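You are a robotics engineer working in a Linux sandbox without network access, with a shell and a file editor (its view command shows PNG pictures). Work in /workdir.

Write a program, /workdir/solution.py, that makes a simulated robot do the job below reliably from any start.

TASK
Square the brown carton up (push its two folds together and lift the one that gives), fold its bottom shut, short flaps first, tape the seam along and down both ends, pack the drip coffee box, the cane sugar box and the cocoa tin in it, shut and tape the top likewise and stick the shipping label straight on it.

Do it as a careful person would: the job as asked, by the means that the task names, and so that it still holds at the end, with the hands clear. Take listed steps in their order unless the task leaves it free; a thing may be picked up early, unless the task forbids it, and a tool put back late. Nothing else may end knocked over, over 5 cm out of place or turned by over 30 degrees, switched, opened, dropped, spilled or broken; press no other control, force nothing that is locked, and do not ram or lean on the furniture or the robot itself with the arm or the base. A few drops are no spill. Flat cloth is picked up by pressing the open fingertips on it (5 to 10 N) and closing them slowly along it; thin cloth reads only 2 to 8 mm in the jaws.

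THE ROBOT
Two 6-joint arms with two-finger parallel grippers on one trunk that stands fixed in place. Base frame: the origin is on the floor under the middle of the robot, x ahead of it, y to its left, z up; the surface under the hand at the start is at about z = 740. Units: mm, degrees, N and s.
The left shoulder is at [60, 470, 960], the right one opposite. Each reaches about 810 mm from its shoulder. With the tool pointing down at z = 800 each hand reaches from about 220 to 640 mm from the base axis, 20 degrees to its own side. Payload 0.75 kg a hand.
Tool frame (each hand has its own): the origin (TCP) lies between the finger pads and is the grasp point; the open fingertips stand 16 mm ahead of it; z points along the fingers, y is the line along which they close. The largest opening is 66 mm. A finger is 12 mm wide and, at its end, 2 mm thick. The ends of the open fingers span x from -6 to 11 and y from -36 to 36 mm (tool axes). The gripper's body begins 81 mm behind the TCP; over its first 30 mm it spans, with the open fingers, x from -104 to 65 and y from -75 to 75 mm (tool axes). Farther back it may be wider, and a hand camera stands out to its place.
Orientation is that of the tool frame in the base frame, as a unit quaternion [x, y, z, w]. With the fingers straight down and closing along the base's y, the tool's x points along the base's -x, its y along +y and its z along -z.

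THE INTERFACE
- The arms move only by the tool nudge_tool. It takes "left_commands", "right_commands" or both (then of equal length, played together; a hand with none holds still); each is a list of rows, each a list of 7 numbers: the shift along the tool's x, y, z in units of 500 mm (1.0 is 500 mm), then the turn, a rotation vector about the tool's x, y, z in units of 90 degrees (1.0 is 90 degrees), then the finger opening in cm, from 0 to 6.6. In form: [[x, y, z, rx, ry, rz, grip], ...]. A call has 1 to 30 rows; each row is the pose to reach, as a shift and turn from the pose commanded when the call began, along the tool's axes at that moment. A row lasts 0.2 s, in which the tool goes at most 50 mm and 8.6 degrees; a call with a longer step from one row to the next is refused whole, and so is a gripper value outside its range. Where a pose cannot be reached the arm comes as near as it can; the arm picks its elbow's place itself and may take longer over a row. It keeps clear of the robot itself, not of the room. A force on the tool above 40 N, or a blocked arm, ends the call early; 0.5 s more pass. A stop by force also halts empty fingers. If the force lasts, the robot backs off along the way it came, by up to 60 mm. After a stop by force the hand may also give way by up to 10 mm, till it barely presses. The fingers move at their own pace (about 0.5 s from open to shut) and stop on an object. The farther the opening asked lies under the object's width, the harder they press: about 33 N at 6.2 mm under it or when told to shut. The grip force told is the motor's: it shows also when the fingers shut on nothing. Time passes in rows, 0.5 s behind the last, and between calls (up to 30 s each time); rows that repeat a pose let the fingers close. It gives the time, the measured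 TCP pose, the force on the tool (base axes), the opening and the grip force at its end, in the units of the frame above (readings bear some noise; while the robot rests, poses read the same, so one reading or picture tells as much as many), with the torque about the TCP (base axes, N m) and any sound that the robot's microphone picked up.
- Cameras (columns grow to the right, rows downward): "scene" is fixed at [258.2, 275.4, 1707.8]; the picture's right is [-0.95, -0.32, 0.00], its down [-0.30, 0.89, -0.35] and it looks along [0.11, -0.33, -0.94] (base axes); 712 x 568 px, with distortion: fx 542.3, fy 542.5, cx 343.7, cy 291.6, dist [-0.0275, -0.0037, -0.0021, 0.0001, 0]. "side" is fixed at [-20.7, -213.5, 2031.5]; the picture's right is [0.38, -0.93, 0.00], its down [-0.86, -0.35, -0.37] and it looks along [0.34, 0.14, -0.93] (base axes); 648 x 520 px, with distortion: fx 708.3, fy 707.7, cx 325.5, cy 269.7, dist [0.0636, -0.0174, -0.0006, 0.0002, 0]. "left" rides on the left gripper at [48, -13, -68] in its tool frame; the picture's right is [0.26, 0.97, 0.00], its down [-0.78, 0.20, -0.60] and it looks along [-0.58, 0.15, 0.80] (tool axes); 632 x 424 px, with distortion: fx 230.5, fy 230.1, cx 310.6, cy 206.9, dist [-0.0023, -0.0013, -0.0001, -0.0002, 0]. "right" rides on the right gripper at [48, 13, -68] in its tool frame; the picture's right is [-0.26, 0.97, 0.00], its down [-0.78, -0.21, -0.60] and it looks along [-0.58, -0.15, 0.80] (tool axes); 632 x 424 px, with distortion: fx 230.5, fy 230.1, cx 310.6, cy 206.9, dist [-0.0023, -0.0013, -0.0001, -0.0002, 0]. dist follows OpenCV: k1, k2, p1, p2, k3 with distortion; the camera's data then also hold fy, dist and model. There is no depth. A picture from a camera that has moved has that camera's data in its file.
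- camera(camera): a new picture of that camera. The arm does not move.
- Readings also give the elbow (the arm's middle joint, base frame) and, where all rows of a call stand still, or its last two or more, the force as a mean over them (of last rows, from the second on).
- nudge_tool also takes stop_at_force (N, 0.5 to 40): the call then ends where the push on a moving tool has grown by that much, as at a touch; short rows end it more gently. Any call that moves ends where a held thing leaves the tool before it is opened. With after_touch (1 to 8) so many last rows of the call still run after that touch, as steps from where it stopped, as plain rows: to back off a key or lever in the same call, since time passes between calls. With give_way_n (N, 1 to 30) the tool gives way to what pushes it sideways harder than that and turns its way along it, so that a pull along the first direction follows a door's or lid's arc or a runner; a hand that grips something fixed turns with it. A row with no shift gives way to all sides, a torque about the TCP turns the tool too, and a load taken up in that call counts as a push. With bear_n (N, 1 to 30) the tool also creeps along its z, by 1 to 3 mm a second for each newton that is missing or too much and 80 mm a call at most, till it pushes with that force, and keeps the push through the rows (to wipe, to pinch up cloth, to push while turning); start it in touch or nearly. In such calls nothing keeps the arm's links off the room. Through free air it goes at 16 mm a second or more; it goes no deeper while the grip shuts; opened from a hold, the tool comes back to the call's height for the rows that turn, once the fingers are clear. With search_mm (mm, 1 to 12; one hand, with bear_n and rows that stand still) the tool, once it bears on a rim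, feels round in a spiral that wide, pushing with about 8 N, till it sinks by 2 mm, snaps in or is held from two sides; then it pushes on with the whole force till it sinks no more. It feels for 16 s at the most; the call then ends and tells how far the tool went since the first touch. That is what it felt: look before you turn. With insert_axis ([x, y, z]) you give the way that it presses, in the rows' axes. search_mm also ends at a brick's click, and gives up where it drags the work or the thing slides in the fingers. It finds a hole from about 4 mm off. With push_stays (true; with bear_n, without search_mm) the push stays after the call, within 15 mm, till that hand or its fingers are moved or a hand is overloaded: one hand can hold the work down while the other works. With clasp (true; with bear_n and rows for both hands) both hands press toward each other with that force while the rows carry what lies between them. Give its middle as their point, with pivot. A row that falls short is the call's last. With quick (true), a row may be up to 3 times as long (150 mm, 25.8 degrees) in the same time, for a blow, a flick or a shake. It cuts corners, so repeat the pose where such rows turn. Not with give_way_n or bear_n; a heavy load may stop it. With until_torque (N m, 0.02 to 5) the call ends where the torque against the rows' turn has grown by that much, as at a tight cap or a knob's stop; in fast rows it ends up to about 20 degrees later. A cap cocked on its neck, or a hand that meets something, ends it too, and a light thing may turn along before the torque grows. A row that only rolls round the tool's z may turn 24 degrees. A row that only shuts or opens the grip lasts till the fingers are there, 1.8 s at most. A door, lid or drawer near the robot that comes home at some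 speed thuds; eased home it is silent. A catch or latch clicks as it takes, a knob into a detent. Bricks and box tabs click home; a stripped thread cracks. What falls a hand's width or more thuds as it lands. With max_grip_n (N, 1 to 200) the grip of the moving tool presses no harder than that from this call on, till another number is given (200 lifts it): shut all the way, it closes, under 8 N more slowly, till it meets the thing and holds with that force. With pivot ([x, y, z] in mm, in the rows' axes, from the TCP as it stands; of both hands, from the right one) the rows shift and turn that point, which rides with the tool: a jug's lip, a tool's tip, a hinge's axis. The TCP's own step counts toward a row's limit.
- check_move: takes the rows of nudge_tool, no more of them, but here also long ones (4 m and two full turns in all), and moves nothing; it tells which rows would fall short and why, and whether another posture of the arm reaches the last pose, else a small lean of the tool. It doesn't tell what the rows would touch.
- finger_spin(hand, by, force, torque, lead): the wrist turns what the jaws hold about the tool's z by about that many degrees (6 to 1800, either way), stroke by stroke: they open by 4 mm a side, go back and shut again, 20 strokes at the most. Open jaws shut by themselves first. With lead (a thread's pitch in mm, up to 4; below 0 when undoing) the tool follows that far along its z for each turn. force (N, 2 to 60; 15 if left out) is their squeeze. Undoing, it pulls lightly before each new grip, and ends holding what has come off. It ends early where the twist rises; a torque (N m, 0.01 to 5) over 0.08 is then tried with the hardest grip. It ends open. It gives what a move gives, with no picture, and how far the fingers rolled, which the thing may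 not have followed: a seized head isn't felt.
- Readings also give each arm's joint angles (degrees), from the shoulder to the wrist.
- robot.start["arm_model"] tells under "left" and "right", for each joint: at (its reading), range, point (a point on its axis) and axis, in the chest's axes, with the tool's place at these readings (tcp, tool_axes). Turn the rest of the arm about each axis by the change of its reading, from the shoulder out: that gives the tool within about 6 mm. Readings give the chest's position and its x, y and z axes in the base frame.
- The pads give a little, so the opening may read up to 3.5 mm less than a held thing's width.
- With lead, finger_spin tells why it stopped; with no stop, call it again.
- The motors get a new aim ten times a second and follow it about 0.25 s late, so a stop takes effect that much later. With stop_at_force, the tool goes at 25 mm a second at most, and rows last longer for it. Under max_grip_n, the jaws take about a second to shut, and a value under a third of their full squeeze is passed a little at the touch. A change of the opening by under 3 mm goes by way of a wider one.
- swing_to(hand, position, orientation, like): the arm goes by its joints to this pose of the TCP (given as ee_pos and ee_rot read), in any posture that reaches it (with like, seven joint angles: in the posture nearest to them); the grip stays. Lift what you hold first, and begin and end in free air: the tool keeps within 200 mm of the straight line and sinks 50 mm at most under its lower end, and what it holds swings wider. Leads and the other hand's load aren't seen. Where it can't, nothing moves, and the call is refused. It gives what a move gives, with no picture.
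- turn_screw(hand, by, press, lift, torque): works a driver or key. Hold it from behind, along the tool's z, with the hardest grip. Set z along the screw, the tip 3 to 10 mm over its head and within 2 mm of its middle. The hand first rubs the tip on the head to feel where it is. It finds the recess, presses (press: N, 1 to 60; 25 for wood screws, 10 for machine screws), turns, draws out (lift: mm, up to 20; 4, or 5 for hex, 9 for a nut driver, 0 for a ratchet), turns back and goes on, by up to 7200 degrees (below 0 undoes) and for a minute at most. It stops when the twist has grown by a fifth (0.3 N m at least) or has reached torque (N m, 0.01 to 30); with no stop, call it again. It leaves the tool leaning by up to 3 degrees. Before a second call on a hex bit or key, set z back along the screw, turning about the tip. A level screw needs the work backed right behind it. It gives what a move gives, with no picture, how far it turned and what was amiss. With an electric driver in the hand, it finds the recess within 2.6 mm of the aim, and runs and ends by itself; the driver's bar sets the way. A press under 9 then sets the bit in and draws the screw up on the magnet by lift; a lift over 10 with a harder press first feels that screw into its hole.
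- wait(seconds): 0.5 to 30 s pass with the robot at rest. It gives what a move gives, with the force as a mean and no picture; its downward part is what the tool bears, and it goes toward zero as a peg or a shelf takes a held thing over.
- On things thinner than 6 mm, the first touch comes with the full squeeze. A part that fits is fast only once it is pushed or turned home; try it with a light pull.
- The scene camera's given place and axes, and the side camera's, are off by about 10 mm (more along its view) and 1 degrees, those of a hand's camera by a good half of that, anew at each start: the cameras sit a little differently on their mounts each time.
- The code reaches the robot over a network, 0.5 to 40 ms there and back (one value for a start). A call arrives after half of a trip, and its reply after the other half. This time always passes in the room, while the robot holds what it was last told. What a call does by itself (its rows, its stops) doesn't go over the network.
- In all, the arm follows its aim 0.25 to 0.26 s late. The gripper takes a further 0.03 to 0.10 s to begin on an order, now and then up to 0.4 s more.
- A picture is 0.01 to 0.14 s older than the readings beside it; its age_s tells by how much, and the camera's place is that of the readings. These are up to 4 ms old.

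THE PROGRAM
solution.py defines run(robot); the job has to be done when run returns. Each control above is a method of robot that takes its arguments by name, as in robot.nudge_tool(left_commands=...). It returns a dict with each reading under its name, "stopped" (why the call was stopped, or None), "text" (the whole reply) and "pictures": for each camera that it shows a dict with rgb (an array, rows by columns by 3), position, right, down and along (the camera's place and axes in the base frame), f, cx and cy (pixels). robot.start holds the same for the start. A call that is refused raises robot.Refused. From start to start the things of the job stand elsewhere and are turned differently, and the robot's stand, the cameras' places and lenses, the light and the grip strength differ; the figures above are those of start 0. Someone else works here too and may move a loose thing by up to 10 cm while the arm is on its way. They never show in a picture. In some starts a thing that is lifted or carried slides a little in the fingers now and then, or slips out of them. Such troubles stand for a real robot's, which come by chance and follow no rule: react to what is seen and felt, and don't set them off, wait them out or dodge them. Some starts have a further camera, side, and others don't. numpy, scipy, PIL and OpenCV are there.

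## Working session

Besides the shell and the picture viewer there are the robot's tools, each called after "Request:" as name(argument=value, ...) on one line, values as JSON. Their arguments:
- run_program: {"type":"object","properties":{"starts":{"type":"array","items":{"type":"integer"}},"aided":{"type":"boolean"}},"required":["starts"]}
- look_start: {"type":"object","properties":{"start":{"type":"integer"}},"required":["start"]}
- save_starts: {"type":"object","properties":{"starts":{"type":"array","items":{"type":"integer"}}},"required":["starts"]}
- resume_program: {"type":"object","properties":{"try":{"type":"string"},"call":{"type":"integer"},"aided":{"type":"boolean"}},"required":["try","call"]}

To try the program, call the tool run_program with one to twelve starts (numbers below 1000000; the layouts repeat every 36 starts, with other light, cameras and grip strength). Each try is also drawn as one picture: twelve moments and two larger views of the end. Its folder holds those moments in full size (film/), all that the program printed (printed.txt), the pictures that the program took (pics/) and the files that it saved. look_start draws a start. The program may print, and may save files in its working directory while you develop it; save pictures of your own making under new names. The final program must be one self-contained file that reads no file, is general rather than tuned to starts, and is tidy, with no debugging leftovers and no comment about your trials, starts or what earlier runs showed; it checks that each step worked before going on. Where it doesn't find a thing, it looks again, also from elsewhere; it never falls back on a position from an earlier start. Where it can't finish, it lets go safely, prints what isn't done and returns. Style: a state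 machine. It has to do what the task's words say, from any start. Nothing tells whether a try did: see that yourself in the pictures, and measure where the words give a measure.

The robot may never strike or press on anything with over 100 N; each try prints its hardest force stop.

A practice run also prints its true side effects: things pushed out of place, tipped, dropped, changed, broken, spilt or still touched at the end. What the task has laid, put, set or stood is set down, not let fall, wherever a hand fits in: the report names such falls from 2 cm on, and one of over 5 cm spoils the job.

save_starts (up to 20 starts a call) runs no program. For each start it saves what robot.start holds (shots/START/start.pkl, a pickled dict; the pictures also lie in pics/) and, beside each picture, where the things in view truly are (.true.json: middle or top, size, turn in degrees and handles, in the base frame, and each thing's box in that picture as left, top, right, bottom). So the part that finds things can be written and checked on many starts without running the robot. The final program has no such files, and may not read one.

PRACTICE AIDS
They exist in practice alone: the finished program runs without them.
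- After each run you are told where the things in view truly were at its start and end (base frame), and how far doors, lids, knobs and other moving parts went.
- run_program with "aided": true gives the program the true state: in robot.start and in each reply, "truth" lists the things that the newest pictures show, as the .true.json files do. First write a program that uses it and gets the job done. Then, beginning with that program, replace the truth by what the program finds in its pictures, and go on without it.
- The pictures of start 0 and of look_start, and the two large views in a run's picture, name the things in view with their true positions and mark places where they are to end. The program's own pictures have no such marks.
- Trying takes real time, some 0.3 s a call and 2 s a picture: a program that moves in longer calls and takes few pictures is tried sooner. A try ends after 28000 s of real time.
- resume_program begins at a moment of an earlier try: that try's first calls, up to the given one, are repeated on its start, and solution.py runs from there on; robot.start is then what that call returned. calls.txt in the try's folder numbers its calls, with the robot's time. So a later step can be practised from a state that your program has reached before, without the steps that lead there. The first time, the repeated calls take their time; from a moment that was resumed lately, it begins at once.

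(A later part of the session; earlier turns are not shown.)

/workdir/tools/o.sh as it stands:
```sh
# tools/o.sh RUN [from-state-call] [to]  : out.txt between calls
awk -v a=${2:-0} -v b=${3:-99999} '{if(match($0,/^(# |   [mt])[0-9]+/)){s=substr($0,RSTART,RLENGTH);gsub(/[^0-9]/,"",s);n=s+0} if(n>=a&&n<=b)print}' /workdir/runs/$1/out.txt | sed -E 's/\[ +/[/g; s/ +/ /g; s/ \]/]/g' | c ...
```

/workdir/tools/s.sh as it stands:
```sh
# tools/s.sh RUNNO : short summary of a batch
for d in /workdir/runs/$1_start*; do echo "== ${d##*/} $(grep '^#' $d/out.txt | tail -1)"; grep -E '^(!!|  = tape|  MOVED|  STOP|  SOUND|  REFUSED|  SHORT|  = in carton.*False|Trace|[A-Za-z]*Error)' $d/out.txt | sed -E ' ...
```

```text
truly, parts that move: brown carton front bottom flap turns from 90 (shut) to 0 (open) degrees: 0 at the start, 0 to 90.3 on the way, 90 at the end; brown carton left bottom flap turns from 90 (shut) to 0 (open) degrees: 0 at the start, 0 to 123.7 on the way, 89.7 at the end; brown carton back bottom flap turns from 90 (shut) to 0 (open) degrees: 0 at the start, -1.5 to 90.3 on the way, 90 at the end; brown carton left wall turns from 90 (shut) to 0 (open) degrees: 2 at the start, 2 to 135 on the way, 89.8 at the end; brown carton back wall turns from 90 (shut) to 0 (open) degrees: 178 at the start, 45 to 178 on the way, 90.2 at the end; brown carton left top flap turns from 90 (shut) to 0 (open) degrees: 0 at the start, -53.3 to 104.3 on the way, 89.9 at the end; brown carton front top flap turns from 90 (shut) to 0 (open) degrees: 0 at the start, -49.7 to 90.3 on the way, 90.2 at the end; brown carton back top flap turns from 90 (shut) to 0 (open) degrees: 0 at the start, -46.8 to 90.3 on the way, 89.4 at the end
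stand_up: the carton has been moved
pack: stopped in row 9 (left hand): the held thing left the tool; the commanded pose is now the measured one
[ WARN:0@1096.531] global loadsave.cpp:1063 imwrite_ Unsupported depth image for selected encoder is fallbacked to CV_8U.

start 64: the program ran to its end; ended at 1013 s after 687 calls; force stops 0; side effects: none; picture: runs/075_start64/film.png
truly, at the start (base frame, mm): brown carton middle [378.0, -256.0, 742.0], turned -16.0 degrees; drip coffee box middle [403.0, 221.0, 761.0], turned -173.0 degrees; brown carton inside top [365.0, -299.0, 818.0], turned -16.0 degrees; cane sugar box middle [573.0, 12.0, 755.0], turned -164.0 degrees; cocoa tin middle [415.0, -46.0, 760.0], turned 32.0 degrees; shipping label middle [552.0, 148.0, 815.0], turned -86.0 degrees; filter bell middle [433.0, 670.0, 822.0], turned -90.0 degrees; spent cartridge middle [433.0, 670.0, 817.0], turned -90.0 degrees; brown carton left wall middle [349.0, -248.0, 748.0], turned to 2.0 degrees (shut 90.0, open 0.0); brown carton back wall middle [522.0, -297.0, 751.0], turned to 178.0 degrees (shut 90.0, open 0.0); brown carton left top flap middle [372.0, -166.0, 748.0], turned to 0.0 degrees (shut 90.0, open 0.0); brown carton front top flap middle [402.0, -171.0, 742.0], turned to 0.0 degrees (shut 90.0, open 0.0); brown carton left bottom flap middle [325.0, -330.0, 748.0], turned to 0.0 degrees (shut 90.0, open 0.0); brown carton front bottom flap middle [353.0, -342.0, 742.0], turned to 0.0 degrees (shut 90.0, open 0.0); brown carton back top flap middle [546.0, -211.0, 751.0], turned to 0.0 degrees (shut 90.0, open 0.0); brown carton back bottom flap middle [498.0, -382.0, 751.0], turned to 0.0 degrees (shut 90.0, open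 0.0)
truly, at the end (base frame, mm): brown carton middle [438.0, 44.0, 792.0], turned -49.0 degrees; drip coffee box middle [352.0, 24.0, 768.0], turned 133.0 degrees; brown carton inside top [380.0, -7.0, 748.0], turned -49.0 degrees; cane sugar box middle [350.0, 27.0, 804.0], turned 132.0 degrees; cocoa tin middle [415.0, -46.0, 767.0], turned 63.0 degrees; shipping label middle [408.0, 24.0, 845.0], turned -137.0 degrees; filter bell middle [433.0, 670.0, 822.0], turned -90.0 degrees
truly, parts that move: brown carton left wall turns from 90 (shut) to 0 (open) degrees: 2 at the start, 2 to 135 on the way, 89.9 at the end; brown carton back wall turns from 90 (shut) to 0 (open) degrees: 178 at the start, 45 to 178 on the way, 90.1 at the end; brown carton left top flap turns from 90 (shut) to 0 (open) degrees: 0 at the start, -53.6 to 104.3 on the way, 89.9 at the end; brown carton front top flap turns from 90 (shut) to 0 (open) degrees: 0 at the start, -51.6 to 90.3 on the way, 90.2 at the end; brown carton left bottom flap turns from 90 (shut) to 0 (open) degrees: 0 at the start, 0 to 125.2 on the way, 89.7 at the end; brown carton front bottom flap turns from 90 (shut) to 0 (open) degrees: 0 at the start, 0 to 90.3 on the way, 90 at the end; brown carton back top flap turns from 90 (shut) to 0 (open) degrees: 0 at the start, -48.2 to 90.3 on the way, 89.6 at the end; brown carton back bottom flap turns from 90 (shut) to 0 (open) degrees: 0 at the start, -1.5 to 90.3 on the way, 89.9 at the end
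[ WARN:0@1086.884] global loadsave.cpp:1063 imwrite_ Unsupported depth image for selected encoder is fallbacked to CV_8U.

start 65: the program ran to its end; ended at 1003 s after 657 calls; force stops 0; side effects: none; picture: runs/075_start65/film.png
truly, at the start (base frame, mm): brown carton middle [465.0, -263.0, 742.0], turned -62.0 degrees; drip coffee box middle [471.0, 125.0, 761.0], turned 168.0 degrees; brown carton inside top [426.0, -284.0, 818.0], turned -62.0 degrees; cane sugar box middle [492.0, -19.0, 755.0], turned -98.0 degrees; cocoa tin middle [330.0, 12.0, 760.0], turned -91.0 degrees; shipping label middle [609.0, 52.0, 815.0], turned -113.0 degrees; brown carton back bottom flap middle [458.0, -437.0, 751.0], turned to 0.0 degrees (shut 90.0, open 0.0); brown carton front bottom flap middle [387.0, -305.0, 742.0], turned to 0.0 degrees (shut 90.0, open 0.0); brown carton right bottom flap middle [476.0, -462.0, 744.0], turned to -0.0 degrees (shut 90.0, open 0.0); brown carton back wall middle [536.0, -395.0, 751.0], turned to 178.0 degrees (shut 90.0, open 0.0); brown carton left bottom flap middle [376.0, -277.0, 748.0], turned to 0.0 degrees (shut 90.0, open 0.0); brown carton left wall middle [451.0, -237.0, 748.0], turned to 2.0 degrees (shut 90.0, open 0.0); brown carton back top flap middle [614.0, -353.0, 751.0], turned to 0.0 degrees (shut 90.0, open 0.0); label feeder middle [640.0, 39.0, 777.0], turned -113.0 degrees; red tape gun middle [533.0, -593.0, 769.0], turned 33.0 degrees; brown carton front top flap middle [543.0, -221.0, 742.0], turned to 0.0 degrees (shut 90.0, open 0.0)
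truly, at the end (base frame, mm): brown carton middle [448.0, 23.0, 792.0], turned -53.0 degrees; drip coffee box middle [360.0, 12.0, 768.0], turned 128.0 degrees; brown carton inside top [387.0, -23.0, 748.0], turned -53.0 degrees; cane sugar box middle [357.0, 14.0, 804.0], turned 126.0 degrees; cocoa tin middle [418.0, -65.0, 767.0], turned -92.0 degrees; shipping label middle [414.0, 6.0, 845.0], turned -142.0 degrees
truly, parts that move: brown carton back bottom flap turns from 90 (shut) to 0 (open) degrees: 0 at the start, 0 to 90.3 on the way, 90 at the end; brown carton front bottom flap turns from 90 (shut) to 0 (open) degrees: 0 at the start, 0 to 90.3 on the way, 90 at the end; brown carton right bottom flap turns from 90 (shut) to 0 (open) degrees: -0 at the start, -0 to 107.6 on the way, 89.7 at the end; brown carton back wall turns from 90 (shut) to 0 (open) degrees: 178 at the start, 45 to 178 on the way, 90.2 at the end; brown carton left bottom flap turns from 90 (shut) to 0 (open) degrees: 0 at the start, 0 to 124 on the way, 89.7 at the end; brown carton left wall turns from 90 (shut) to 0 (open) degrees: 2 at the start, 2 to 135 on the way, 89.8 at the end; brown carton back top flap turns from 90 (shut) to 0 (open) degrees: 0 at the start, -47.2 to 90.3 on the way, 89.6 at the end; brown carton front top flap turns from 90 (shut) to 0 (open) degrees: 0 at the start, -48.5 to 90.3 on the way, 90.3 at the end
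[ WARN:0@1122.931] global loadsave.cpp:1063 imwrite_ Unsupported depth image for selected encoder is fallbacked to CV_8U.

start 69: the program ran to its end; ended at 1040 s after 682 calls; force stops 0; side effects: none; picture: runs/075_start69/film.png
truly, at the start (base frame, mm): brown carton middle [350.0, -161.0, 742.0], turned -95.0 degrees; drip coffee box middle [315.0, 28.0, 761.0], turned -17.0 degrees; brown carton inside top [306.0, -157.0, 818.0], turned -95.0 degrees; cane sugar box middle [357.0, 259.0, 755.0], turned -45.0 degrees; cocoa tin middle [499.0, 38.0, 760.0], turned 142.0 degrees; shipping label middle [555.0, 177.0, 815.0], turned -63.0 degrees; brown carton left wall middle [353.0, -131.0, 748.0], turned to 2.0 degrees (shut 90.0, open 0.0); brown carton left top flap middle [438.0, -138.0, 748.0], turned to 0.0 degrees (shut 90.0, open 0.0); brown carton front top flap middle [439.0, -168.0, 742.0], turned to 0.0 degrees (shut 90.0, open 0.0); brown carton left bottom flap middle [268.0, -124.0, 748.0], turned to 0.0 degrees (shut 90.0, open 0.0); brown carton front bottom flap middle [262.0, -154.0, 742.0], turned to 0.0 degrees (shut 90.0, open 0.0); brown carton back wall middle [338.0, -310.0, 751.0], turned to 178.0 degrees (shut 90.0, open 0.0); brown carton back top flap middle [427.0, -318.0, 751.0], turned to 0.0 degrees (shut 90.0, open 0.0); brown carton back bottom flap middle [250.0, -303.0, 751.0], turned to 0.0 degrees (shut 90.0, open 0.0); red tape gun middle [453.0, -482.0, 769.0], turned -4.0 degrees; label feeder middle [584.0, 192.0, 777.0], turned -63.0 degrees
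truly, at the end (base frame, mm): brown carton middle [432.0, 32.0, 792.0], turned -50.0 degrees; drip coffee box middle [341.0, 14.0, 768.0], turned -49.0 degrees; brown carton inside top [373.0, -18.0, 748.0], turned -50.0 degrees; cane sugar box middle [339.0, 18.0, 804.0], turned -49.0 degrees; cocoa tin middle [402.0, -57.0, 767.0], turned -150.0 degrees; shipping label middle [399.0, 10.0, 845.0], turned -137.0 degrees
truly, parts that move: brown carton left wall turns from 90 (shut) to 0 (open) degrees: 2 at the start, 2 to 135 on the way, 90 at the end; brown carton left top flap turns from 90 (shut) to 0 (open) degrees: 0 at the start, -53.3 to 104.3 on the way, 89.9 at the end; brown carton front top flap turns from 90 (shut) to 0 (open) degrees: 0 at the start, -49.9 to 90.3 on the way, 90.3 at the end; brown carton left bottom flap turns from 90 (shut) to 0 (open) degrees: 0 at the start, 0 to 123.2 on the way, 89.7 at the end; brown carton front bottom flap turns from 90 (shut) to 0 (open) degrees: 0 at the start, 0 to 90.3 on the way, 90 at the end; brown carton back wall turns from 90 (shut) to 0 (open) degrees: 178 at the start, 45 to 178 on the way, 90 at the end; brown carton back top flap turns from 90 (shut) to 0 (open) degrees: 0 at the start, -46.2 to 90.3 on the way, 89.7 at the end; brown carton back bottom flap turns from 90 (shut) to 0 (open) degrees: 0 at the start, -1.4 to 90.3 on the way, 90 at the end
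[ WARN:0@1122.517] global loadsave.cpp:1063 imwrite_ Unsupported depth image for selected encoder is fallbacked to CV_8U.

start 71: the program ran to its end; ended at 953 s after 631 calls; force stops 0; side effects: none; picture: runs/075_start71/film.png
truly, at the start (base frame, mm): brown carton middle [358.0, -139.0, 742.0], turned -93.0 degrees; drip coffee box middle [326.0, 68.0, 761.0], turned -10.0 degrees; brown carton inside top [314.0, -137.0, 818.0], turned -93.0 degrees; cane sugar box middle [408.0, 183.0, 755.0], turned 107.0 degrees; cocoa tin middle [555.0, -44.0, 760.0], turned 37.0 degrees; shipping label middle [540.0, 159.0, 815.0], turned -86.0 degrees; label feeder middle [572.0, 161.0, 777.0], turned -86.0 degrees; brown carton left wall middle [360.0, -109.0, 748.0], turned to 2.0 degrees (shut 90.0, open 0.0); brown carton left bottom flap middle [275.0, -105.0, 748.0], turned to 0.0 degrees (shut 90.0, open 0.0); brown carton front bottom flap middle [270.0, -135.0, 742.0], turned to 0.0 degrees (shut 90.0, open 0.0); brown carton left top flap middle [445.0, -114.0, 748.0], turned to 0.0 degrees (shut 90.0, open 0.0); brown carton front top flap middle [447.0, -144.0, 742.0], turned to 0.0 degrees (shut 90.0, open 0.0); brown carton back wall middle [350.0, -289.0, 751.0], turned to 178.0 degrees (shut 90.0, open 0.0); brown carton back bottom flap middle [261.0, -284.0, 751.0], turned to 0.0 degrees (shut 90.0, open 0.0); brown carton back top flap middle [439.0, -294.0, 751.0], turned to 0.0 degrees (shut 90.0, open 0.0); scrap tray middle [423.0, 505.0, 754.0], turned -90.0 degrees
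truly, at the end (base frame, mm): brown carton middle [432.0, 36.0, 792.0], turned -50.0 degrees; drip coffee box middle [344.0, 20.0, 768.0], turned -50.0 degrees; brown carton inside top [373.0, -13.0, 748.0], turned -50.0 degrees; cane sugar box middle [341.0, 21.0, 804.0], turned 131.0 degrees; cocoa tin middle [405.0, -54.0, 767.0], turned 71.0 degrees; shipping label middle [403.0, 14.0, 845.0], turned -138.0 degrees
truly, parts that move: brown carton left wall turns from 90 (shut) to 0 (open) degrees: 2 at the start, 2 to 135 on the way, 89.8 at the end; brown carton left bottom flap turns from 90 (shut) to 0 (open) degrees: 0 at the start, 0 to 123.1 on the way, 89.7 at the end; brown carton front bottom flap turns from 90 (shut) to 0 (open) degrees: 0 at the start, 0 to 90.3 on the way, 90 at the end; brown carton left top flap turns from 90 (shut) to 0 (open) degrees: 0 at the start, -53.5 to 104.3 on the way, 89.9 at the end; brown carton front top flap turns from 90 (shut) to 0 (open) degrees: 0 at the start, -47.9 to 90.3 on the way, 90.2 at the end; brown carton back wall turns from 90 (shut) to 0 (open) degrees: 178 at the start, 45 to 178 on the way, 90.2 at the end; brown carton back bottom flap turns from 90 (shut) to 0 (open) degrees: 0 at the start, -1.4 to 90.3 on the way, 89.9 at the end; brown carton back top flap turns from 90 (shut) to 0 (open) degrees: 0 at the start, -46.1 to 90.3 on the way, 89.6 at the end
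[ WARN:0@1064.631] global loadsave.cpp:1063 imwrite_ Unsupported depth image for selected encoder is fallbacked to CV_8U.

start 63: the program crashed; ended at 804 s after 534 calls; force stops 2, the hardest at 40 N; side effects: mo gun is still touched; picture: runs/075_start63/film.png
truly, at the start (base frame, mm): brown carton middle [394.0, -151.0, 742.0], turned -73.0 degrees; drip coffee box middle [479.0, 223.0, 761.0], turned -63.0 degrees; brown carton inside top [351.0, -164.0, 818.0], turned -73.0 degrees; cane sugar box middle [335.0, 78.0, 755.0], turned -113.0 degrees; cocoa tin middle [438.0, 91.0, 760.0], turned 79.0 degrees; shipping label middle [551.0, 65.0, 815.0], turned -91.0 degrees; brown carton left bottom flap middle [304.0, -147.0, 748.0], turned to 0.0 degrees (shut 90.0, open 0.0); brown carton front bottom flap middle [309.0, -177.0, 742.0], turned to 0.0 degrees (shut 90.0, open 0.0); brown carton left wall middle [385.0, -122.0, 748.0], turned to 2.0 degrees (shut 90.0, open 0.0); brown carton back bottom flap middle [353.0, -320.0, 751.0], turned to 0.0 degrees (shut 90.0, open 0.0); brown carton left top flap middle [467.0, -98.0, 748.0], turned to 0.0 degrees (shut 90.0, open 0.0); brown carton back wall middle [438.0, -295.0, 751.0], turned to 178.0 degrees (shut 90.0, open 0.0); brown carton front top flap middle [479.0, -125.0, 742.0], turned to 0.0 degrees (shut 90.0, open 0.0); brown carton right bottom flap middle [365.0, -348.0, 744.0], turned to -0.0 degrees (shut 90.0, open 0.0); brown carton right wall middle [446.0, -324.0, 744.0], turned to 2.0 degrees (shut 90.0, open 0.0); label feeder middle [584.0, 65.0, 777.0], turned -91.0 degrees
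truly, at the end (base frame, mm): brown carton middle [533.0, -136.0, 792.0], turned -75.0 degrees; drip coffee box middle [446.0, -110.0, 768.0], turned -77.0 degrees; brown carton inside top [459.0, -156.0, 748.0], turned -75.0 degrees; cane sugar box middle [441.0, -108.0, 804.0], turned 105.0 degrees; cocoa tin middle [473.0, -204.0, 767.0], turned 27.0 degrees; shipping label middle [551.0, 65.0, 815.0], turned -91.0 degrees; red tape gun middle [363.0, 124.0, 871.0], turned -61.0 degrees; brown carton left wall middle [432.0, -52.0, 792.0], turned to 89.9 degrees (shut 90.0, open 0.0); brown carton left top flap middle [441.0, -89.0, 839.0], turned to 90.0 degrees (shut 90.0, open 0.0); label feeder middle [584.0, 65.0, 777.0], turned -91.0 degrees; brown carton left bottom flap middle [441.0, -89.0, 745.0], turned to 89.7 degrees (shut 90.0, open 0.0); brown carton back top flap middle [421.0, -165.0, 843.0], turned to 90.1 degrees (shut 90.0, open 0.0); brown carton front top flap middle [496.0, -146.0, 843.0], turned to 90.3 degrees (shut 90.0, open 0.0); brown carton back wall middle [384.0, -175.0, 792.0], turned to 90.1 degrees (shut 90.0, open 0.0); scrap tray middle [423.0, 505.0, 754.0], turned -90.0 degrees; brown carton back bottom flap middle [421.0, -165.0, 742.0], turned to 90.0 degrees (shut 90.0, open 0.0)
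truly, parts that move: brown carton left bottom flap turns from 90 (shut) to 0 (open) degrees: 0 at the start, 0 to 125.2 on the way, 89.7 at the end; brown carton front bottom flap turns from 90 (shut) to 0 (open) degrees: 0 at the start, 0 to 90.3 on the way, 90 at the end; brown carton left wall turns from 90 (shut) to 0 (open) degrees: 2 at the start, 2 to 134.8 on the way, 89.9 at the end; brown carton back bottom flap turns from 90 (shut) to 0 (open) degrees: 0 at the start, 0 to 90.3 on the way, 90 at the end; brown carton left top flap turns from 90 (shut) to 0 (open) degrees: 0 at the start, -52.6 to 104.3 on the way, 90 at the end; brown carton back wall turns from 90 (shut) to 0 (open) degrees: 178 at the start, 45.2 to 178 on the way, 90.1 at the end; brown carton front top flap turns from 90 (shut) to 0 (open) degrees: 0 at the start, -50.4 to 90.3 on the way, 90.3 at the end; brown carton right bottom flap turns from 90 (shut) to 0 (open) degrees: -0 at the start, -0 to 109.3 on the way, 89.7 at the end
[ WARN:0@1073.096] global loadsave.cpp:1063 imwrite_ Unsupported depth image for selected encoder is fallbacked to CV_8U.
tape: the roller did not find the carton
clearing the hands: stopped in row 5 (right hand): the force on the tool passed its limit at 40 N (the readings are from after the stop); the commanded pose is now the measured one
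clearing the hands: stopped (right hand): the force on the tool passed its limit at 40 N (the readings are from after the stop); the commanded pose is now the measured one
Traceback (most recent call last):
  File "solution.py", line 2575, in run
    try: job.run()
         ~~~~~~~^^
  File "solution.py", line 1902, in run
    self.advance()
    ~~~~~~~~~~~~^^
  File "solution.py", line 2452, in new
    def new(*a, **k): return f(old, *a, **k)
                             ~^^^^^^^^^^^^^^
  File "solution.py", line 2544, in _
    pickle.dump((plain(s), SPY.T), open(f'state_{SPY.n}.pkl', 'wb')); s.hands.robot = robot
    ~~~~~~~~~~~^^^^^^^^^^^^^^^^^^^^^^^^^^^^^^^^^^^^^^^^^^^^^^^^^^^^^
_pickle.PicklingError: Can't pickle <class '<run_path>.TapeRun'>: import of module '<run_path>' failed

start 82: the program ran to its end; ended at 1044 s after 702 calls; force stops 0; side effects: none; picture: runs/075_start82/film.png
truly, at the start (base frame, mm): brown carton middle [462.0, -138.0, 742.0], turned -100.0 degrees; drip coffee box middle [361.0, 79.0, 761.0], turned -128.0 degrees; brown carton inside top [419.0, -131.0, 818.0], turned -100.0 degrees; cane sugar box middle [393.0, 242.0, 755.0], turned -6.0 degrees; cocoa tin middle [495.0, 87.0, 760.0], turned -26.0 degrees; shipping label middle [531.0, 208.0, 815.0], turned -90.0 degrees; brown carton front bottom flap middle [375.0, -123.0, 742.0], turned to 0.0 degrees (shut 90.0, open 0.0); brown carton left bottom flap middle [384.0, -94.0, 748.0], turned to 0.0 degrees (shut 90.0, open 0.0); brown carton back bottom flap middle [349.0, -271.0, 751.0], turned to 0.0 degrees (shut 90.0, open 0.0); brown carton left wall middle [468.0, -108.0, 748.0], turned to 2.0 degrees (shut 90.0, open 0.0); brown carton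 back wall middle [437.0, -286.0, 751.0], turned to 178.0 degrees (shut 90.0, open 0.0); brown carton left top flap middle [551.0, -123.0, 748.0], turned to 0.0 degrees (shut 90.0, open 0.0); brown carton front top flap middle [550.0, -153.0, 742.0], turned to 0.0 degrees (shut 90.0, open 0.0); brown carton back top flap middle [524.0, -301.0, 751.0], turned to 0.0 degrees (shut 90.0, open 0.0); label feeder middle [564.0, 208.0, 777.0], turned -90.0 degrees
truly, at the end (base frame, mm): brown carton middle [437.0, 27.0, 792.0], turned -51.0 degrees; drip coffee box middle [348.0, 11.0, 768.0], turned -51.0 degrees; brown carton inside top [377.0, -21.0, 748.0], turned -51.0 degrees; cane sugar box middle [351.0, 12.0, 804.0], turned -50.0 degrees; cocoa tin middle [412.0, -60.0, 767.0], turned -8.0 degrees; shipping label middle [408.0, 10.0, 845.0], turned -140.0 degrees
truly, parts that move: brown carton front bottom flap turns from 90 (shut) to 0 (open) degrees: 0 at the start, -0.6 to 90.3 on the way, 90 at the end; brown carton left bottom flap turns from 90 (shut) to 0 (open) degrees: 0 at the start, 0 to 125.8 on the way, 89.7 at the end; brown carton back bottom flap turns from 90 (shut) to 0 (open) degrees: 0 at the start, -1.4 to 90.3 on the way, 90 at the end; brown carton left wall turns from 90 (shut) to 0 (open) degrees: 2 at the start, 2 to 135 on the way, 89.9 at the end; brown carton back wall turns from 90 (shut) to 0 (open) degrees: 178 at the start, 45 to 178 on the way, 90.1 at the end; brown carton left top flap turns from 90 (shut) to 0 (open) degrees: 0 at the start, -51.4 to 104.3 on the way, 89.9 at the end; brown carton front top flap turns from 90 (shut) to 0 (open) degrees: 0 at the start, -52.6 to 90.3 on the way, 90.2 at the end; brown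 carton back top flap turns from 90 (shut) to 0 (open) degrees: 0 at the start, -47.9 to 90.3 on the way, 89.7 at the end
[ WARN:0@1045.951] global loadsave.cpp:1063 imwrite_ Unsupported depth image for selected encoder is fallbacked to CV_8U.
pack: the cocoa tin is not in the fingers
pack: stopped in row 9 (left hand): the held thing left the tool; the commanded pose is now the measured one

start 76: the program ran to its end; ended at 1026 s after 684 calls; force stops 0; side effects: none; picture: runs/075_start76/film.png
truly, at the start (base frame, mm): brown carton middle [516.0, -213.0, 742.0], turned -93.0 degrees; drip coffee box middle [334.0, 14.0, 761.0], turned -90.0 degrees; brown carton inside top [471.0, -211.0, 818.0], turned -93.0 degrees; cane sugar box middle [325.0, 164.0, 755.0], turned -2.0 degrees; cocoa tin middle [437.0, -28.0, 760.0], turned 2.0 degrees; shipping label middle [471.0, 161.0, 815.0], turned -116.0 degrees; brown carton left bottom flap middle [433.0, -179.0, 748.0], turned to 0.0 degrees (shut 90.0, open 0.0); brown carton front bottom flap middle [427.0, -209.0, 742.0], turned to 0.0 degrees (shut 90.0, open 0.0); label feeder middle [501.0, 146.0, 777.0], turned -116.0 degrees; brown carton back bottom flap middle [421.0, -359.0, 751.0], turned to 0.0 degrees (shut 90.0, open 0.0); brown carton left wall middle [517.0, -183.0, 748.0], turned to 2.0 degrees (shut 90.0, open 0.0); brown carton back wall middle [509.0, -363.0, 751.0], turned to 178.0 degrees (shut 90.0, open 0.0); brown carton right bottom flap middle [423.0, -389.0, 744.0], turned to -0.0 degrees (shut 90.0, open 0.0); brown carton right wall middle [508.0, -393.0, 744.0], turned to 2.0 degrees (shut 90.0, open 0.0); brown carton left top flap middle [602.0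, -187.0, 748.0], turned to 0.0 degrees (shut 90.0, open 0.0); brown carton front top flap middle [605.0, -217.0, 742.0], turned to 0.0 degrees (shut 90.0, open 0.0)
truly, at the end (base frame, mm): brown carton middle [437.0, 22.0, 792.0], turned -53.0 degrees; drip coffee box middle [348.0, 10.0, 768.0], turned -52.0 degrees; brown carton inside top [376.0, -24.0, 748.0], turned -53.0 degrees; cane sugar box middle [345.0, 12.0, 804.0], turned -51.0 degrees; cocoa tin middle [406.0, -64.0, 767.0], turned 39.0 degrees; shipping label middle [404.0, 1.0, 845.0], turned -143.0 degrees
truly, parts that move: brown carton left bottom flap turns from 90 (shut) to 0 (open) degrees: 0 at the start, 0 to 123.8 on the way, 89.7 at the end; brown carton front bottom flap turns from 90 (shut) to 0 (open) degrees: 0 at the start, 0 to 90.3 on the way, 90 at the end; brown carton back bottom flap turns from 90 (shut) to 0 (open) degrees: 0 at the start, 0 to 90.3 on the way, 89.9 at the end; brown carton left wall turns from 90 (shut) to 0 (open) degrees: 2 at the start, 2 to 135 on the way, 89.9 at the end; brown carton back wall turns from 90 (shut) to 0 (open) degrees: 178 at the start, 45 to 178 on the way, 90.1 at the end; brown carton right bottom flap turns from 90 (shut) to 0 (open) degrees: -0 at the start, -0 to 108.5 on the way, 89.7 at the end; brown carton right wall turns from 90 (shut) to 0 (open) degrees: 2 at the start, 2 to 135 on the way, 89.9 at the end; brown carton left top flap turns from 90 (shut) to 0 (open) degrees: 0 at the start, -52.7 to 104.3 on the way, 90 at the end
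[ WARN:0@1176.563] global loadsave.cpp:1063 imwrite_ Unsupported depth image for selected encoder is fallbacked to CV_8U.

start 78: the program ran to its end; ended at 954 s after 635 calls; force stops 0; side effects: none; picture: runs/075_start78/film.png
truly, at the start (base frame, mm): brown carton middle [363.0, -234.0, 742.0], turned -104.0 degrees; drip coffee box middle [334.0, 21.0, 761.0], turned 70.0 degrees; brown carton inside top [320.0, -223.0, 818.0], turned -104.0 degrees; cane sugar box middle [476.0, -62.0, 755.0], turned 169.0 degrees; cocoa tin middle [331.0, 163.0, 760.0], turned 91.0 degrees; shipping label middle [459.0, 145.0, 815.0], turned -87.0 degrees; brown carton left wall middle [371.0, -205.0, 748.0], turned to 2.0 degrees (shut 90.0, open 0.0); brown carton left top flap middle [453.0, -225.0, 748.0], turned to 0.0 degrees (shut 90.0, open 0.0); brown carton front top flap middle [450.0, -255.0, 742.0], turned to 0.0 degrees (shut 90.0, open 0.0); label feeder middle [492.0, 147.0, 777.0], turned -87.0 degrees; brown carton back wall middle [327.0, -379.0, 751.0], turned to 178.0 degrees (shut 90.0, open 0.0); brown carton left bottom flap middle [288.0, -184.0, 748.0], turned to 0.0 degrees (shut 90.0, open 0.0); brown carton front bottom flap middle [277.0, -213.0, 742.0], turned to 0.0 degrees (shut 90.0, open 0.0); brown carton back top flap middle [413.0, -401.0, 751.0], turned to 0.0 degrees (shut 90.0, open 0.0); brown carton back bottom flap middle [241.0, -358.0, 751.0], turned to 0.0 degrees (shut 90.0, open 0.0); leaflet middle [708.0, -223.0, 873.0], turned -91.0 degrees
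truly, at the end (base frame, mm): brown carton middle [429.0, 9.0, 792.0], turned -54.0 degrees; drip coffee box middle [339.0, 2.0, 768.0], turned 127.0 degrees; brown carton inside top [367.0, -36.0, 748.0], turned -54.0 degrees; cane sugar box middle [340.0, 1.0, 804.0], turned 126.0 degrees; cocoa tin middle [394.0, -77.0, 767.0], turned 42.0 degrees; shipping label middle [394.0, -9.0, 845.0], turned -144.0 degrees
truly, parts that move: brown carton left wall turns from 90 (shut) to 0 (open) degrees: 2 at the start, 2 to 135 on the way, 89.8 at the end; brown carton left top flap turns from 90 (shut) to 0 (open) degrees: 0 at the start, -53.6 to 104.3 on the way, 89.9 at the end; brown carton front top flap turns from 90 (shut) to 0 (open) degrees: 0 at the start, -46.5 to 90.3 on the way, 90.3 at the end; brown carton back wall turns from 90 (shut) to 0 (open) degrees: 178 at the start, 45 to 178 on the way, 90.2 at the end; brown carton left bottom flap turns from 90 (shut) to 0 (open) degrees: 0 at the start, 0 to 124.4 on the way, 89.7 at the end; brown carton front bottom flap turns from 90 (shut) to 0 (open) degrees: 0 at the start, 0 to 90.3 on the way, 90 at the end; brown carton back top flap turns from 90 (shut) to 0 (open) degrees: 0 at the start, -45.4 to 90.3 on the way, 89.6 at the end; brown carton back bottom flap turns from 90 (shut) to 0 (open) degrees: 0 at the start, -1.5 to 90.3 on the way, 90 at the end
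[ WARN:0@1076.042] global loadsave.cpp:1063 imwrite_ Unsupported depth image for selected encoder is fallbacked to CV_8U.
```

```bash
cd /workdir && tools/s.sh 075 | head -80; wc -l src/*.py
```

```text
== 075_start27 # 635 end t=943 real=1771
 = tape 27 24 26 8 52 53 53 52 51 52 51 51 34 35 32
 = tape 17 18 19 57 52 52 53 51 51 51 51 51 31 29 27
 MOVED 577 shipping label [552. 66. 821.] -> [521. 68. 853.]
 MOVED 578 shipping label [521. 68. 853.] -> [492. 67. 913.]
 MOVED 583 shipping label [490. 67. 912.] -> [400. 19. 913.]
 MOVED 585 shipping label [400. 19. 912.] -> [406. 13. 865.]
== 075_start52 # 672 end t=1021 real=1877
 = tape 31 27 30 61 53 53 54 52 52 52 51 50 36 33 29
 = tape 19 20 23 58 52 52 53 53 52 50 50 50 30 28 25
 SHORT 588 left rm can: row 5 (row 5: the arm would meet the robot's body; short by 9.0 mm and 0.0 degrees)
 SHORT 589 left rm can: row 1 (row 1: the arm would meet the robot's body; short by 19.0 mm and 2.0 degrees)
 MOVED 592 drip coffee box [346. 21. 768.] -> [334. -69. 768.]
 MOVED 592 cane sugar box [346. 21. 804.] -> [334. -69. 804.]
 MOVED 592 cocoa tin [407. -53. 767.] -> [388. -148. 767.]
 SHORT 594 left rm can: row 1 (row 1: the arm would meet the robot's body; short by 3.0 mm and 0.0 degrees)
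 MOVED 620 shipping label [525. 43. 912.] -> [406. -73. 914.]
== 075_start60 # 637 end t=958 real=1805
 = tape 30 30 30 58 51 52 52 51 52 51 51 51 27 26 24
 = tape 26 29 34 57 50 51 52 52 51 49 50 50 26 27 24
== 075_start61 # 810 end t=1194 real=2214
!! stand_up: the carton has been moved
 = tape 36 35 36 47 53 52 53 53 53 52 52 49 61 56 52
 MOVED 382 drip coffee box [361. 388. 761.] -> [404. 390. 761.]
 STOP 382 in row 9 (left hand): the held thing left the tool; the commanded pose is now the measured o
!! pack: stopped in row 9 (left hand): the held thing left the tool; the commanded pose is now the measured on
 = in carton drip coffee box False [-301. 285. 761.] yaw 57
 = tape 3 2 3 59 57 57 55 54 54 53 51 53 48 46 41
 = tape 28 30 34 57 51 53 52 52 52 52 50 50 47 42 37
== 075_start63 # 534 end t=804 real=1551
 = tape 23 22 24 53 49 49 49 49 50 49 49 47 36 33 30
!! tape: the roller did not find the carton
 STOP 531 in row 5 (right hand): the force on the tool passed its limit at 40 N (the readings are from
!! clearing the hands: stopped in row 5 (right hand): the force on the tool passed its limit at 40 N (the read
 MOVED 534 brown carton [439. 27. 792.] -> [533. -136. 792.]
 MOVED 534 drip coffee box [350. 14. 768.] -> [446. -110. 768.]
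 MOVED 534 cane sugar box [345. 16. 804.] -> [441. -108. 804.]
 MOVED 534 cocoa tin [410. -62. 767.] -> [473. -204. 767.]
 STOP 534 (right hand): the force on the tool passed its limit at 40 N (the readings are from after th
!! clearing the hands: stopped (right hand): the force on the tool passed its limit at 40 N (the readings are 
Traceback (most recent call last):
== 075_start64 # 687 end t=1013 real=1870
 = tape 35 37 39 8 52 52 53 51 52 52 51 50 34 30 29
 = tape 16 17 17 56 51 52 51 52 50 50 49 51 31 28 26
== 075_start65 # 657 end t=1003 real=1874
 = tape 27 27 28 63 53 52 53 52 52 51 50 49 63 57 55
 STOP 456 in row 3 (right hand): the held thing left the tool; the commanded pose is now the measured 
 STOP 457 in row 2 (right hand): the held thing left the tool; the commanded pose is now the measured 
 STOP 458 in row 2 (right hand): the held thing left the tool; the commanded pose is now the measured 
 = tape 17 20 23 58 51 52 52 52 51 49 49 49 42 39 35
== 075_start69 # 682 end t=1040 real=1889
 = tape 14 15 16 54 51 51 52 50 50 50 50 48 38 35 31
 = tape 17 15 18 58 49 50 51 50 49 49 48 49 30 28 25
== 075_start71 # 631 end t=953 real=1809
 = tape 14 14 16 47 51 53 52 50 51 51 50 49 45 40 41
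 = tape 18 18 19 56 51 51 52 51 51 51 49 51 30 29 27
== 075_start76 # 684 end t=1026 real=1906
 = tape 31 33 38 15 50 51 52 51 50 51 51 49 41 38 32
 = tape 17 20 24 57 50 51 51 50 51 50 50 50 32 28 27
== 075_start78 # 635 end t=954 real=1806
 = tape 16 18 21 60 52 52 53 52 50 50 51 51 29 27 23
 MOVED 353 drip coffee box [459. 297. 761.] -> [435. 284. 761.]
 = tape 22 23 26 56 50 52 51 52 50 49 49 50 25 25 23
== 075_start82 # 702 end t=1044 real=1905
 = tape 34 33 35 49 51 52 51 51 51 51 51 50 39 37 38
 MOVED 395 cocoa tin [327. 291. 760.] -> [283. 355. 760.]
!! pack: the cocoa tin is not in the fingers
 = in carton cocoa tin False [-353. 169. 760.] yaw 50
 STOP 422 in row 9 (left hand): the held thing left the tool; the commanded pose is now the measured o
!! pack: stopped in row 9 (left hand): the held thing left the tool; the commanded pose is now the measured on
 = in carton cocoa tin False [-358. 172. 760.] yaw 51
 = tape 15 19 22 58 50 51 51 51 52 50 51 51 33 29 26
 MOVED 644 shipping label [531. 208. 816.] -> [500. 207. 856.]
 MOVED 645 shipping label [500. 207. 856.] -> [471. 206. 917.]
 MOVED 650 shipping label [470. 207. 918.] -> [399. 15. 912.]
 MOVED 652 shipping label [400. 15. 912.] -> [405. 10. 864.]
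   122 src/a_math.py
   402 src/b_arm.py
   221 src/c_vision.py
   143 src/d_shapes.py
   144 src/e_eyes.py
   222 src/f_folding.py
   303 src/g_taping.py
   144 src/h_goods.py
   709 src/i_job.py
  2410 total
```

```bash
cd /workdir && W=170 tools/o.sh 075_start63 470 540
```

```text
 m471 r [463 -548 776] e[0 2 3] F[1 1 2] g46 
 m472 r [463 -548 746] e[0 2 0] F[0 0 2] g46 
 m473 r [463 -548 745] e[1 2 6] F[-4 -1 13] g46 
 m474 r [462 -548 749] e[-1 2 1] F[2 0 -3] g46 
 m475 r [463 -548 749] e[0 2 2] F[3 0 0] g22 
 m476 r [520 -466 750] e[0 0 0] F[-5 0 -1] g22 
 fit [478] q 0.17 [0.3 4. -0. -0.6]
 m479 r [458 -465 822] e[-3 1 -5] F[2 1 -2] g22 
 m480 r [517 -438 872] e[0 -1 -1] F[0 1 -8] g22 
 m481 r [445 -112 910] e[-2 1 0] F[-5 0 -3] g22 
 t481 true -125 64 v 16 psi 144 est -123 65 want -126 65 145 0 0 gap 22.2
 fit [483] q 0.72 [-0.7 -3. 5.6 0.9]
 m484 r [464 -136 795] e[-1 1 -1] F[4 0 -8] g22 
 t484 true -155 -51 v -4 psi 145 est -154 -49 want -156 -48 146 0 0 gap 22.2
 m485 r [448 -118 795] e[-3 1 -1] F[4 1 -8] g22 
 t485 true -132 -52 v -7 psi 145 est -130 -49 want -132 -48 146 0 0 gap 22.2
 m486 r [442 -108 797] e[-2 1 1] F[6 -2 -10] g22 
 t486 true -121 -49 v -4 psi 145 est -119 -47 want -120 -48 146 2 0 gap 22.2 rip
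 m487 r [443 -107 798] e[0 0 2] F[6 -2 -9] g22 
 t487 true -121 -51 v -5 psi 145 est -120 -46 want -120 -48 146 4 -1 gap 22.2
 m488 r [442 -106 806] e[-1 1 1] F[-1 -3 -2] g22 
 t488 true -120 -48 v -4 psi 147 est -120 -41 want -120 -40 150 4 -1 gap 22.5
 m489 r [442 -108 814] e[0 -1 2] F[-2 -4 -1] g22 
 t489 true -121 -37 v -6 psi 152 est -121 -30 want -120 -32 154 4 -1 gap 22.5 rip
 m490 r [442 -108 821] e[0 -1 0] F[0 -4 0] g22 
 t490 true -121 -32 v -5 psi 155 est -121 -24 want -120 -24 158 4 -1 gap 22.5
 m491 r [443 -108 829] e[1 0 1] F[0 -3 -2] g22 
 t491 true -121 -24 v -5 psi 159 est -121 -15 want -120 -16 162 4 -1 gap 22.5
 m492 r [442 -109 837] e[0 -1 1] F[0 -4 -2] g22 
 t492 true -121 -18 v -9 psi 162 est -121 -7 want -120 -8 166 4 -1 gap 22.5 rip
 m493 r [444 -109 844] e[1 0 0] F[0 -2 -1] g22 
 t493 true -121 -10 v -4 psi 166 est -121 -0 want -120 0 170 4 -1 gap 22.5
 m494 r [440 -107 856] e[-3 2 3] F[4 0 -8] g22 
 t494 true -117 3 v -10 psi 168 est -117 11 want -120 8 170 4 -1 gap 22.5
 m495 r [435 -101 875] e[-4 2 -1] F[4 1 -9] g22 
 t495 true -110 28 v -8 psi 170 est -109 26 want -114 24 170 0 0 gap 22.0
 m496 r [434 -99 868] e[-2 0 -1] F[5 1 -8] g22 
 t496 true -108 23 v -8 psi 140 est -107 23 want -108 24 140 0 0 gap 22.0
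 fit [498] q 0.73 [-1. 1. -1.7 0.4]
 m499 r [429 -92 870] e[-2 1 -1] F[2 1 -8] g22 
 t499 true -97 27 v 2 psi 98 est -98 25 want -100 26 98 0 0 gap 22.0
 m500 r [431 -92 865] e[-1 1 1] F[1 -1 -1] g22 
 t500 true -98 22 v 3 psi 98 est -99 20 want -100 19 98 0 0 gap 22.0
 m501 r [430 -93 854] e[-2 -1 -3] F[2 1 2] g22 
 t501 true -97 12 v -1 psi 99 est -100 9 want -100 12 98 0 4 gap 22.0 rip
 m502 r [430 -93 854] e[-2 -1 -3] F[-1 -1 3] g22 
 t502 true -95 12 v -3 psi 99 est -100 9 want -100 12 98 0 4 gap 22.0
 m503 r [431 -92 853] e[-1 0 -1] F[-1 -2 4] g22 
 t503 true -95 12 v -1 psi 99 est -99 11 want -100 12 98 0 4 gap 22.0
 m504 r [417 -75 853] e[-2 2 0] F[0 -2 1] g22 
 t504 true -71 12 v -3 psi 92 est -77 12 want -80 12 90 0 5 gap 22.0 rip
 m505 r [405 -61 853] e[-1 0 0] F[-1 -4 2] g22 
 t505 true -52 13 v -3 psi 92 est -59 12 want -60 12 90 0 5 gap 22.0 rip
 m506 r [393 -46 853] e[-1 0 0] F[-3 -5 2] g22 
 t506 true -34 12 v -3 psi 92 est -40 12 want -40 12 90 0 5 gap 22.0
 m507 r [381 -31 853] e[0 -1 0] F[-2 -4 2] g22 
 t507 true -12 13 v -2 psi 92 est -21 12 want -20 12 90 0 5 gap 22.0 rip
 m508 l [332 27 878] e[-2 0 -1] F[2 -4 -1] g66 
 m509 l [415 21 866] e[-2 -2 2] F[-4 3 1] g0 
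 m510 l [416 19 852] e[-1 -4 4] F[2 -1 16] g0 
 m511 r [368 -13 854] e[-1 2 0] F[-1 -5 2] g22 
 t511 true 8 12 v -1 psi 81 est 2 12 want 0 12 79 0 5 gap 22.0 rip
 m512 r [354 2 855] e[-1 2 1] F[-1 -4 3] g22 
 t512 true 25 13 v -4 psi 70 est 22 13 want 20 12 69 0 5 gap 22.0 rip
 m513 r [342 18 855] e[-2 2 1] F[0 -6 2] g22 
 t513 true 44 13 v -3 psi 59 est 42 13 want 40 12 58 0 5 gap 22.0 rip
 m514 r [330 33 856] e[0 1 0] F[0 -5 2] g22 
 t514 true 65 11 v -4 psi 49 est 61 12 want 60 12 48 0 5 gap 22.0 rip
 m515 r [320 45 855] e[0 0 -1] F[0 -7 2] g22 
 t515 true 79 13 v -4 psi 38 est 77 11 want 78 12 38 0 5 gap 22.0 rip
 m516 r [317 50 855] e[1 0 0] F[1 -6 2] g22 
 t516 true 84 13 v -2 psi 38 est 83 12 want 84 12 38 0 4 gap 22.0
 m517 r [312 55 855] e[1 0 0] F[0 -6 2] g22 
 t517 true 92 13 v -4 psi 38 est 90 12 want 90 12 38 0 4 gap 22.0 rip
 m518 r [307 60 855] e[0 0 0] F[0 -8 1] g22 
 t518 true 97 13 v -4 psi 38 est 96 12 want 96 12 38 0 4 gap 22.0
 m519 r [299 67 852] e[-5 3 -3] F[0 -5 0] g22 
 t519 true 110 8 v -6 psi 39 est 107 9 want 102 12 38 0 4 gap 22.0
 m520 r [290 72 839] e[-11 2 -13] F[0 -8 -3] g22 
 t520 true 121 -7 v -10 psi 41 est 116 -1 want 108 12 38 0 4 gap 22.0
 m521 r [292 83 840] e[-1 0 1] F[0 -10 -2] g22 
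 t521 true 129 -6 v -1 psi 26 est 129 -3 want 128 -4 24 0 0 gap 22.0
 fit [523] q 0.41 [-1.4 -0.5 -0.5 -1.6]
 m524 r [291 83 840] e[-1 1 2] F[-1 4 -6] g22 
 t524 true 129 -6 v 0 psi 26 est 129 -3 want 128 -5 24 0 0 gap 22.0
 m525 r [300 74 837] e[3 -2 1] F[-2 13 -7] g22 
 t525 true 120 -15 v -1 psi 27 est 117 -7 want 120 -8 24 -3 0 gap 22.2
 m526 r [300 72 837] e[2 -1 2] F[-3 13 -7] g22 
 t526 true 120 -18 v -3 psi 28 est 118 -6 want 120 -8 24 -3 0 gap 22.3
 m527 r [300 70 836] e[1 -1 1] F[-3 12 -7] g23 D45 
 t527 true 119 -20 v -5 psi 29 est 124 -14 want 120 -8 24 -3 0 gap 22.7
 m528 r [299 73 837] e[2 -1 2] F[-1 -8 -2] g23 
 t528 true 120 -16 v -5 psi 28 est 118 -6 want 120 -8 24 -3 0 gap 22.7
!! tape: the roller did not find the carton
 m529 l [425 43 954] e[1 0 3] F[0 -1 -3] g0 
 m530 r [270 103 844] e[-3 -1 3] F[1 -9 -2] g23 
 t530 true 161 -9 v -8 psi 28 est 162 1 want 160 -2 24 0 0 gap 22.7
 STOP 531 in row 5 (right hand): the force on the tool passed its limit at 40 N (the readings are from
 m531 r [276 88 790] e[0 0 1] F[1 -10 -2] g23 
!! clearing the hands: stopped in row 5 (right hand): the force on the tool passed its limit at 40 N (the readings are from after the stop); the commanded pose is now the
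 MOVED 534 brown carton [439. 27. 792.] -> [533. -136. 792.]
 MOVED 534 drip coffee box [350. 14. 768.] -> [446. -110. 768.]
 MOVED 534 cane sugar box [345. 16. 804.] -> [441. -108. 804.]
 MOVED 534 cocoa tin [410. -62. 767.] -> [473. -204. 767.]
 STOP 534 (right hand): the force on the tool passed its limit at 40 N (the readings are from after th
!! clearing the hands: stopped (right hand): the force on the tool passed its limit at 40 N (the readings are from after the stop); the commanded pose is now the measured
Traceback (most recent call last):
 File "solution.py", line 2575, in run
 try: job.run()
 ~~~~~~~^^
 File "solution.py", line 1902, in run
 self.advance()
 ~~~~~~~~~~~~^^
 File "solution.py", line 2452, in new
 def new(*a, **k): return f(old, *a, **k)
 ~^^^^^^^^^^^^^^
 File "solution.py", line 2544, in _
 pickle.dump((plain(s), SPY.T), open(f'state_{SPY.n}.pkl', 'wb')); s.hands.robot = robot
 ~~~~~~~~~~~^^^^^^^^^^^^^^^^^^^^^^^^^^^^^^^^^^^^^^^^^^^^^^^^^^^^^
_pickle.PicklingError: Can't pickle <class '<run_path>.TapeRun'>: import of module '<run_path>' failed

# 534 end t=804 real=1551
```

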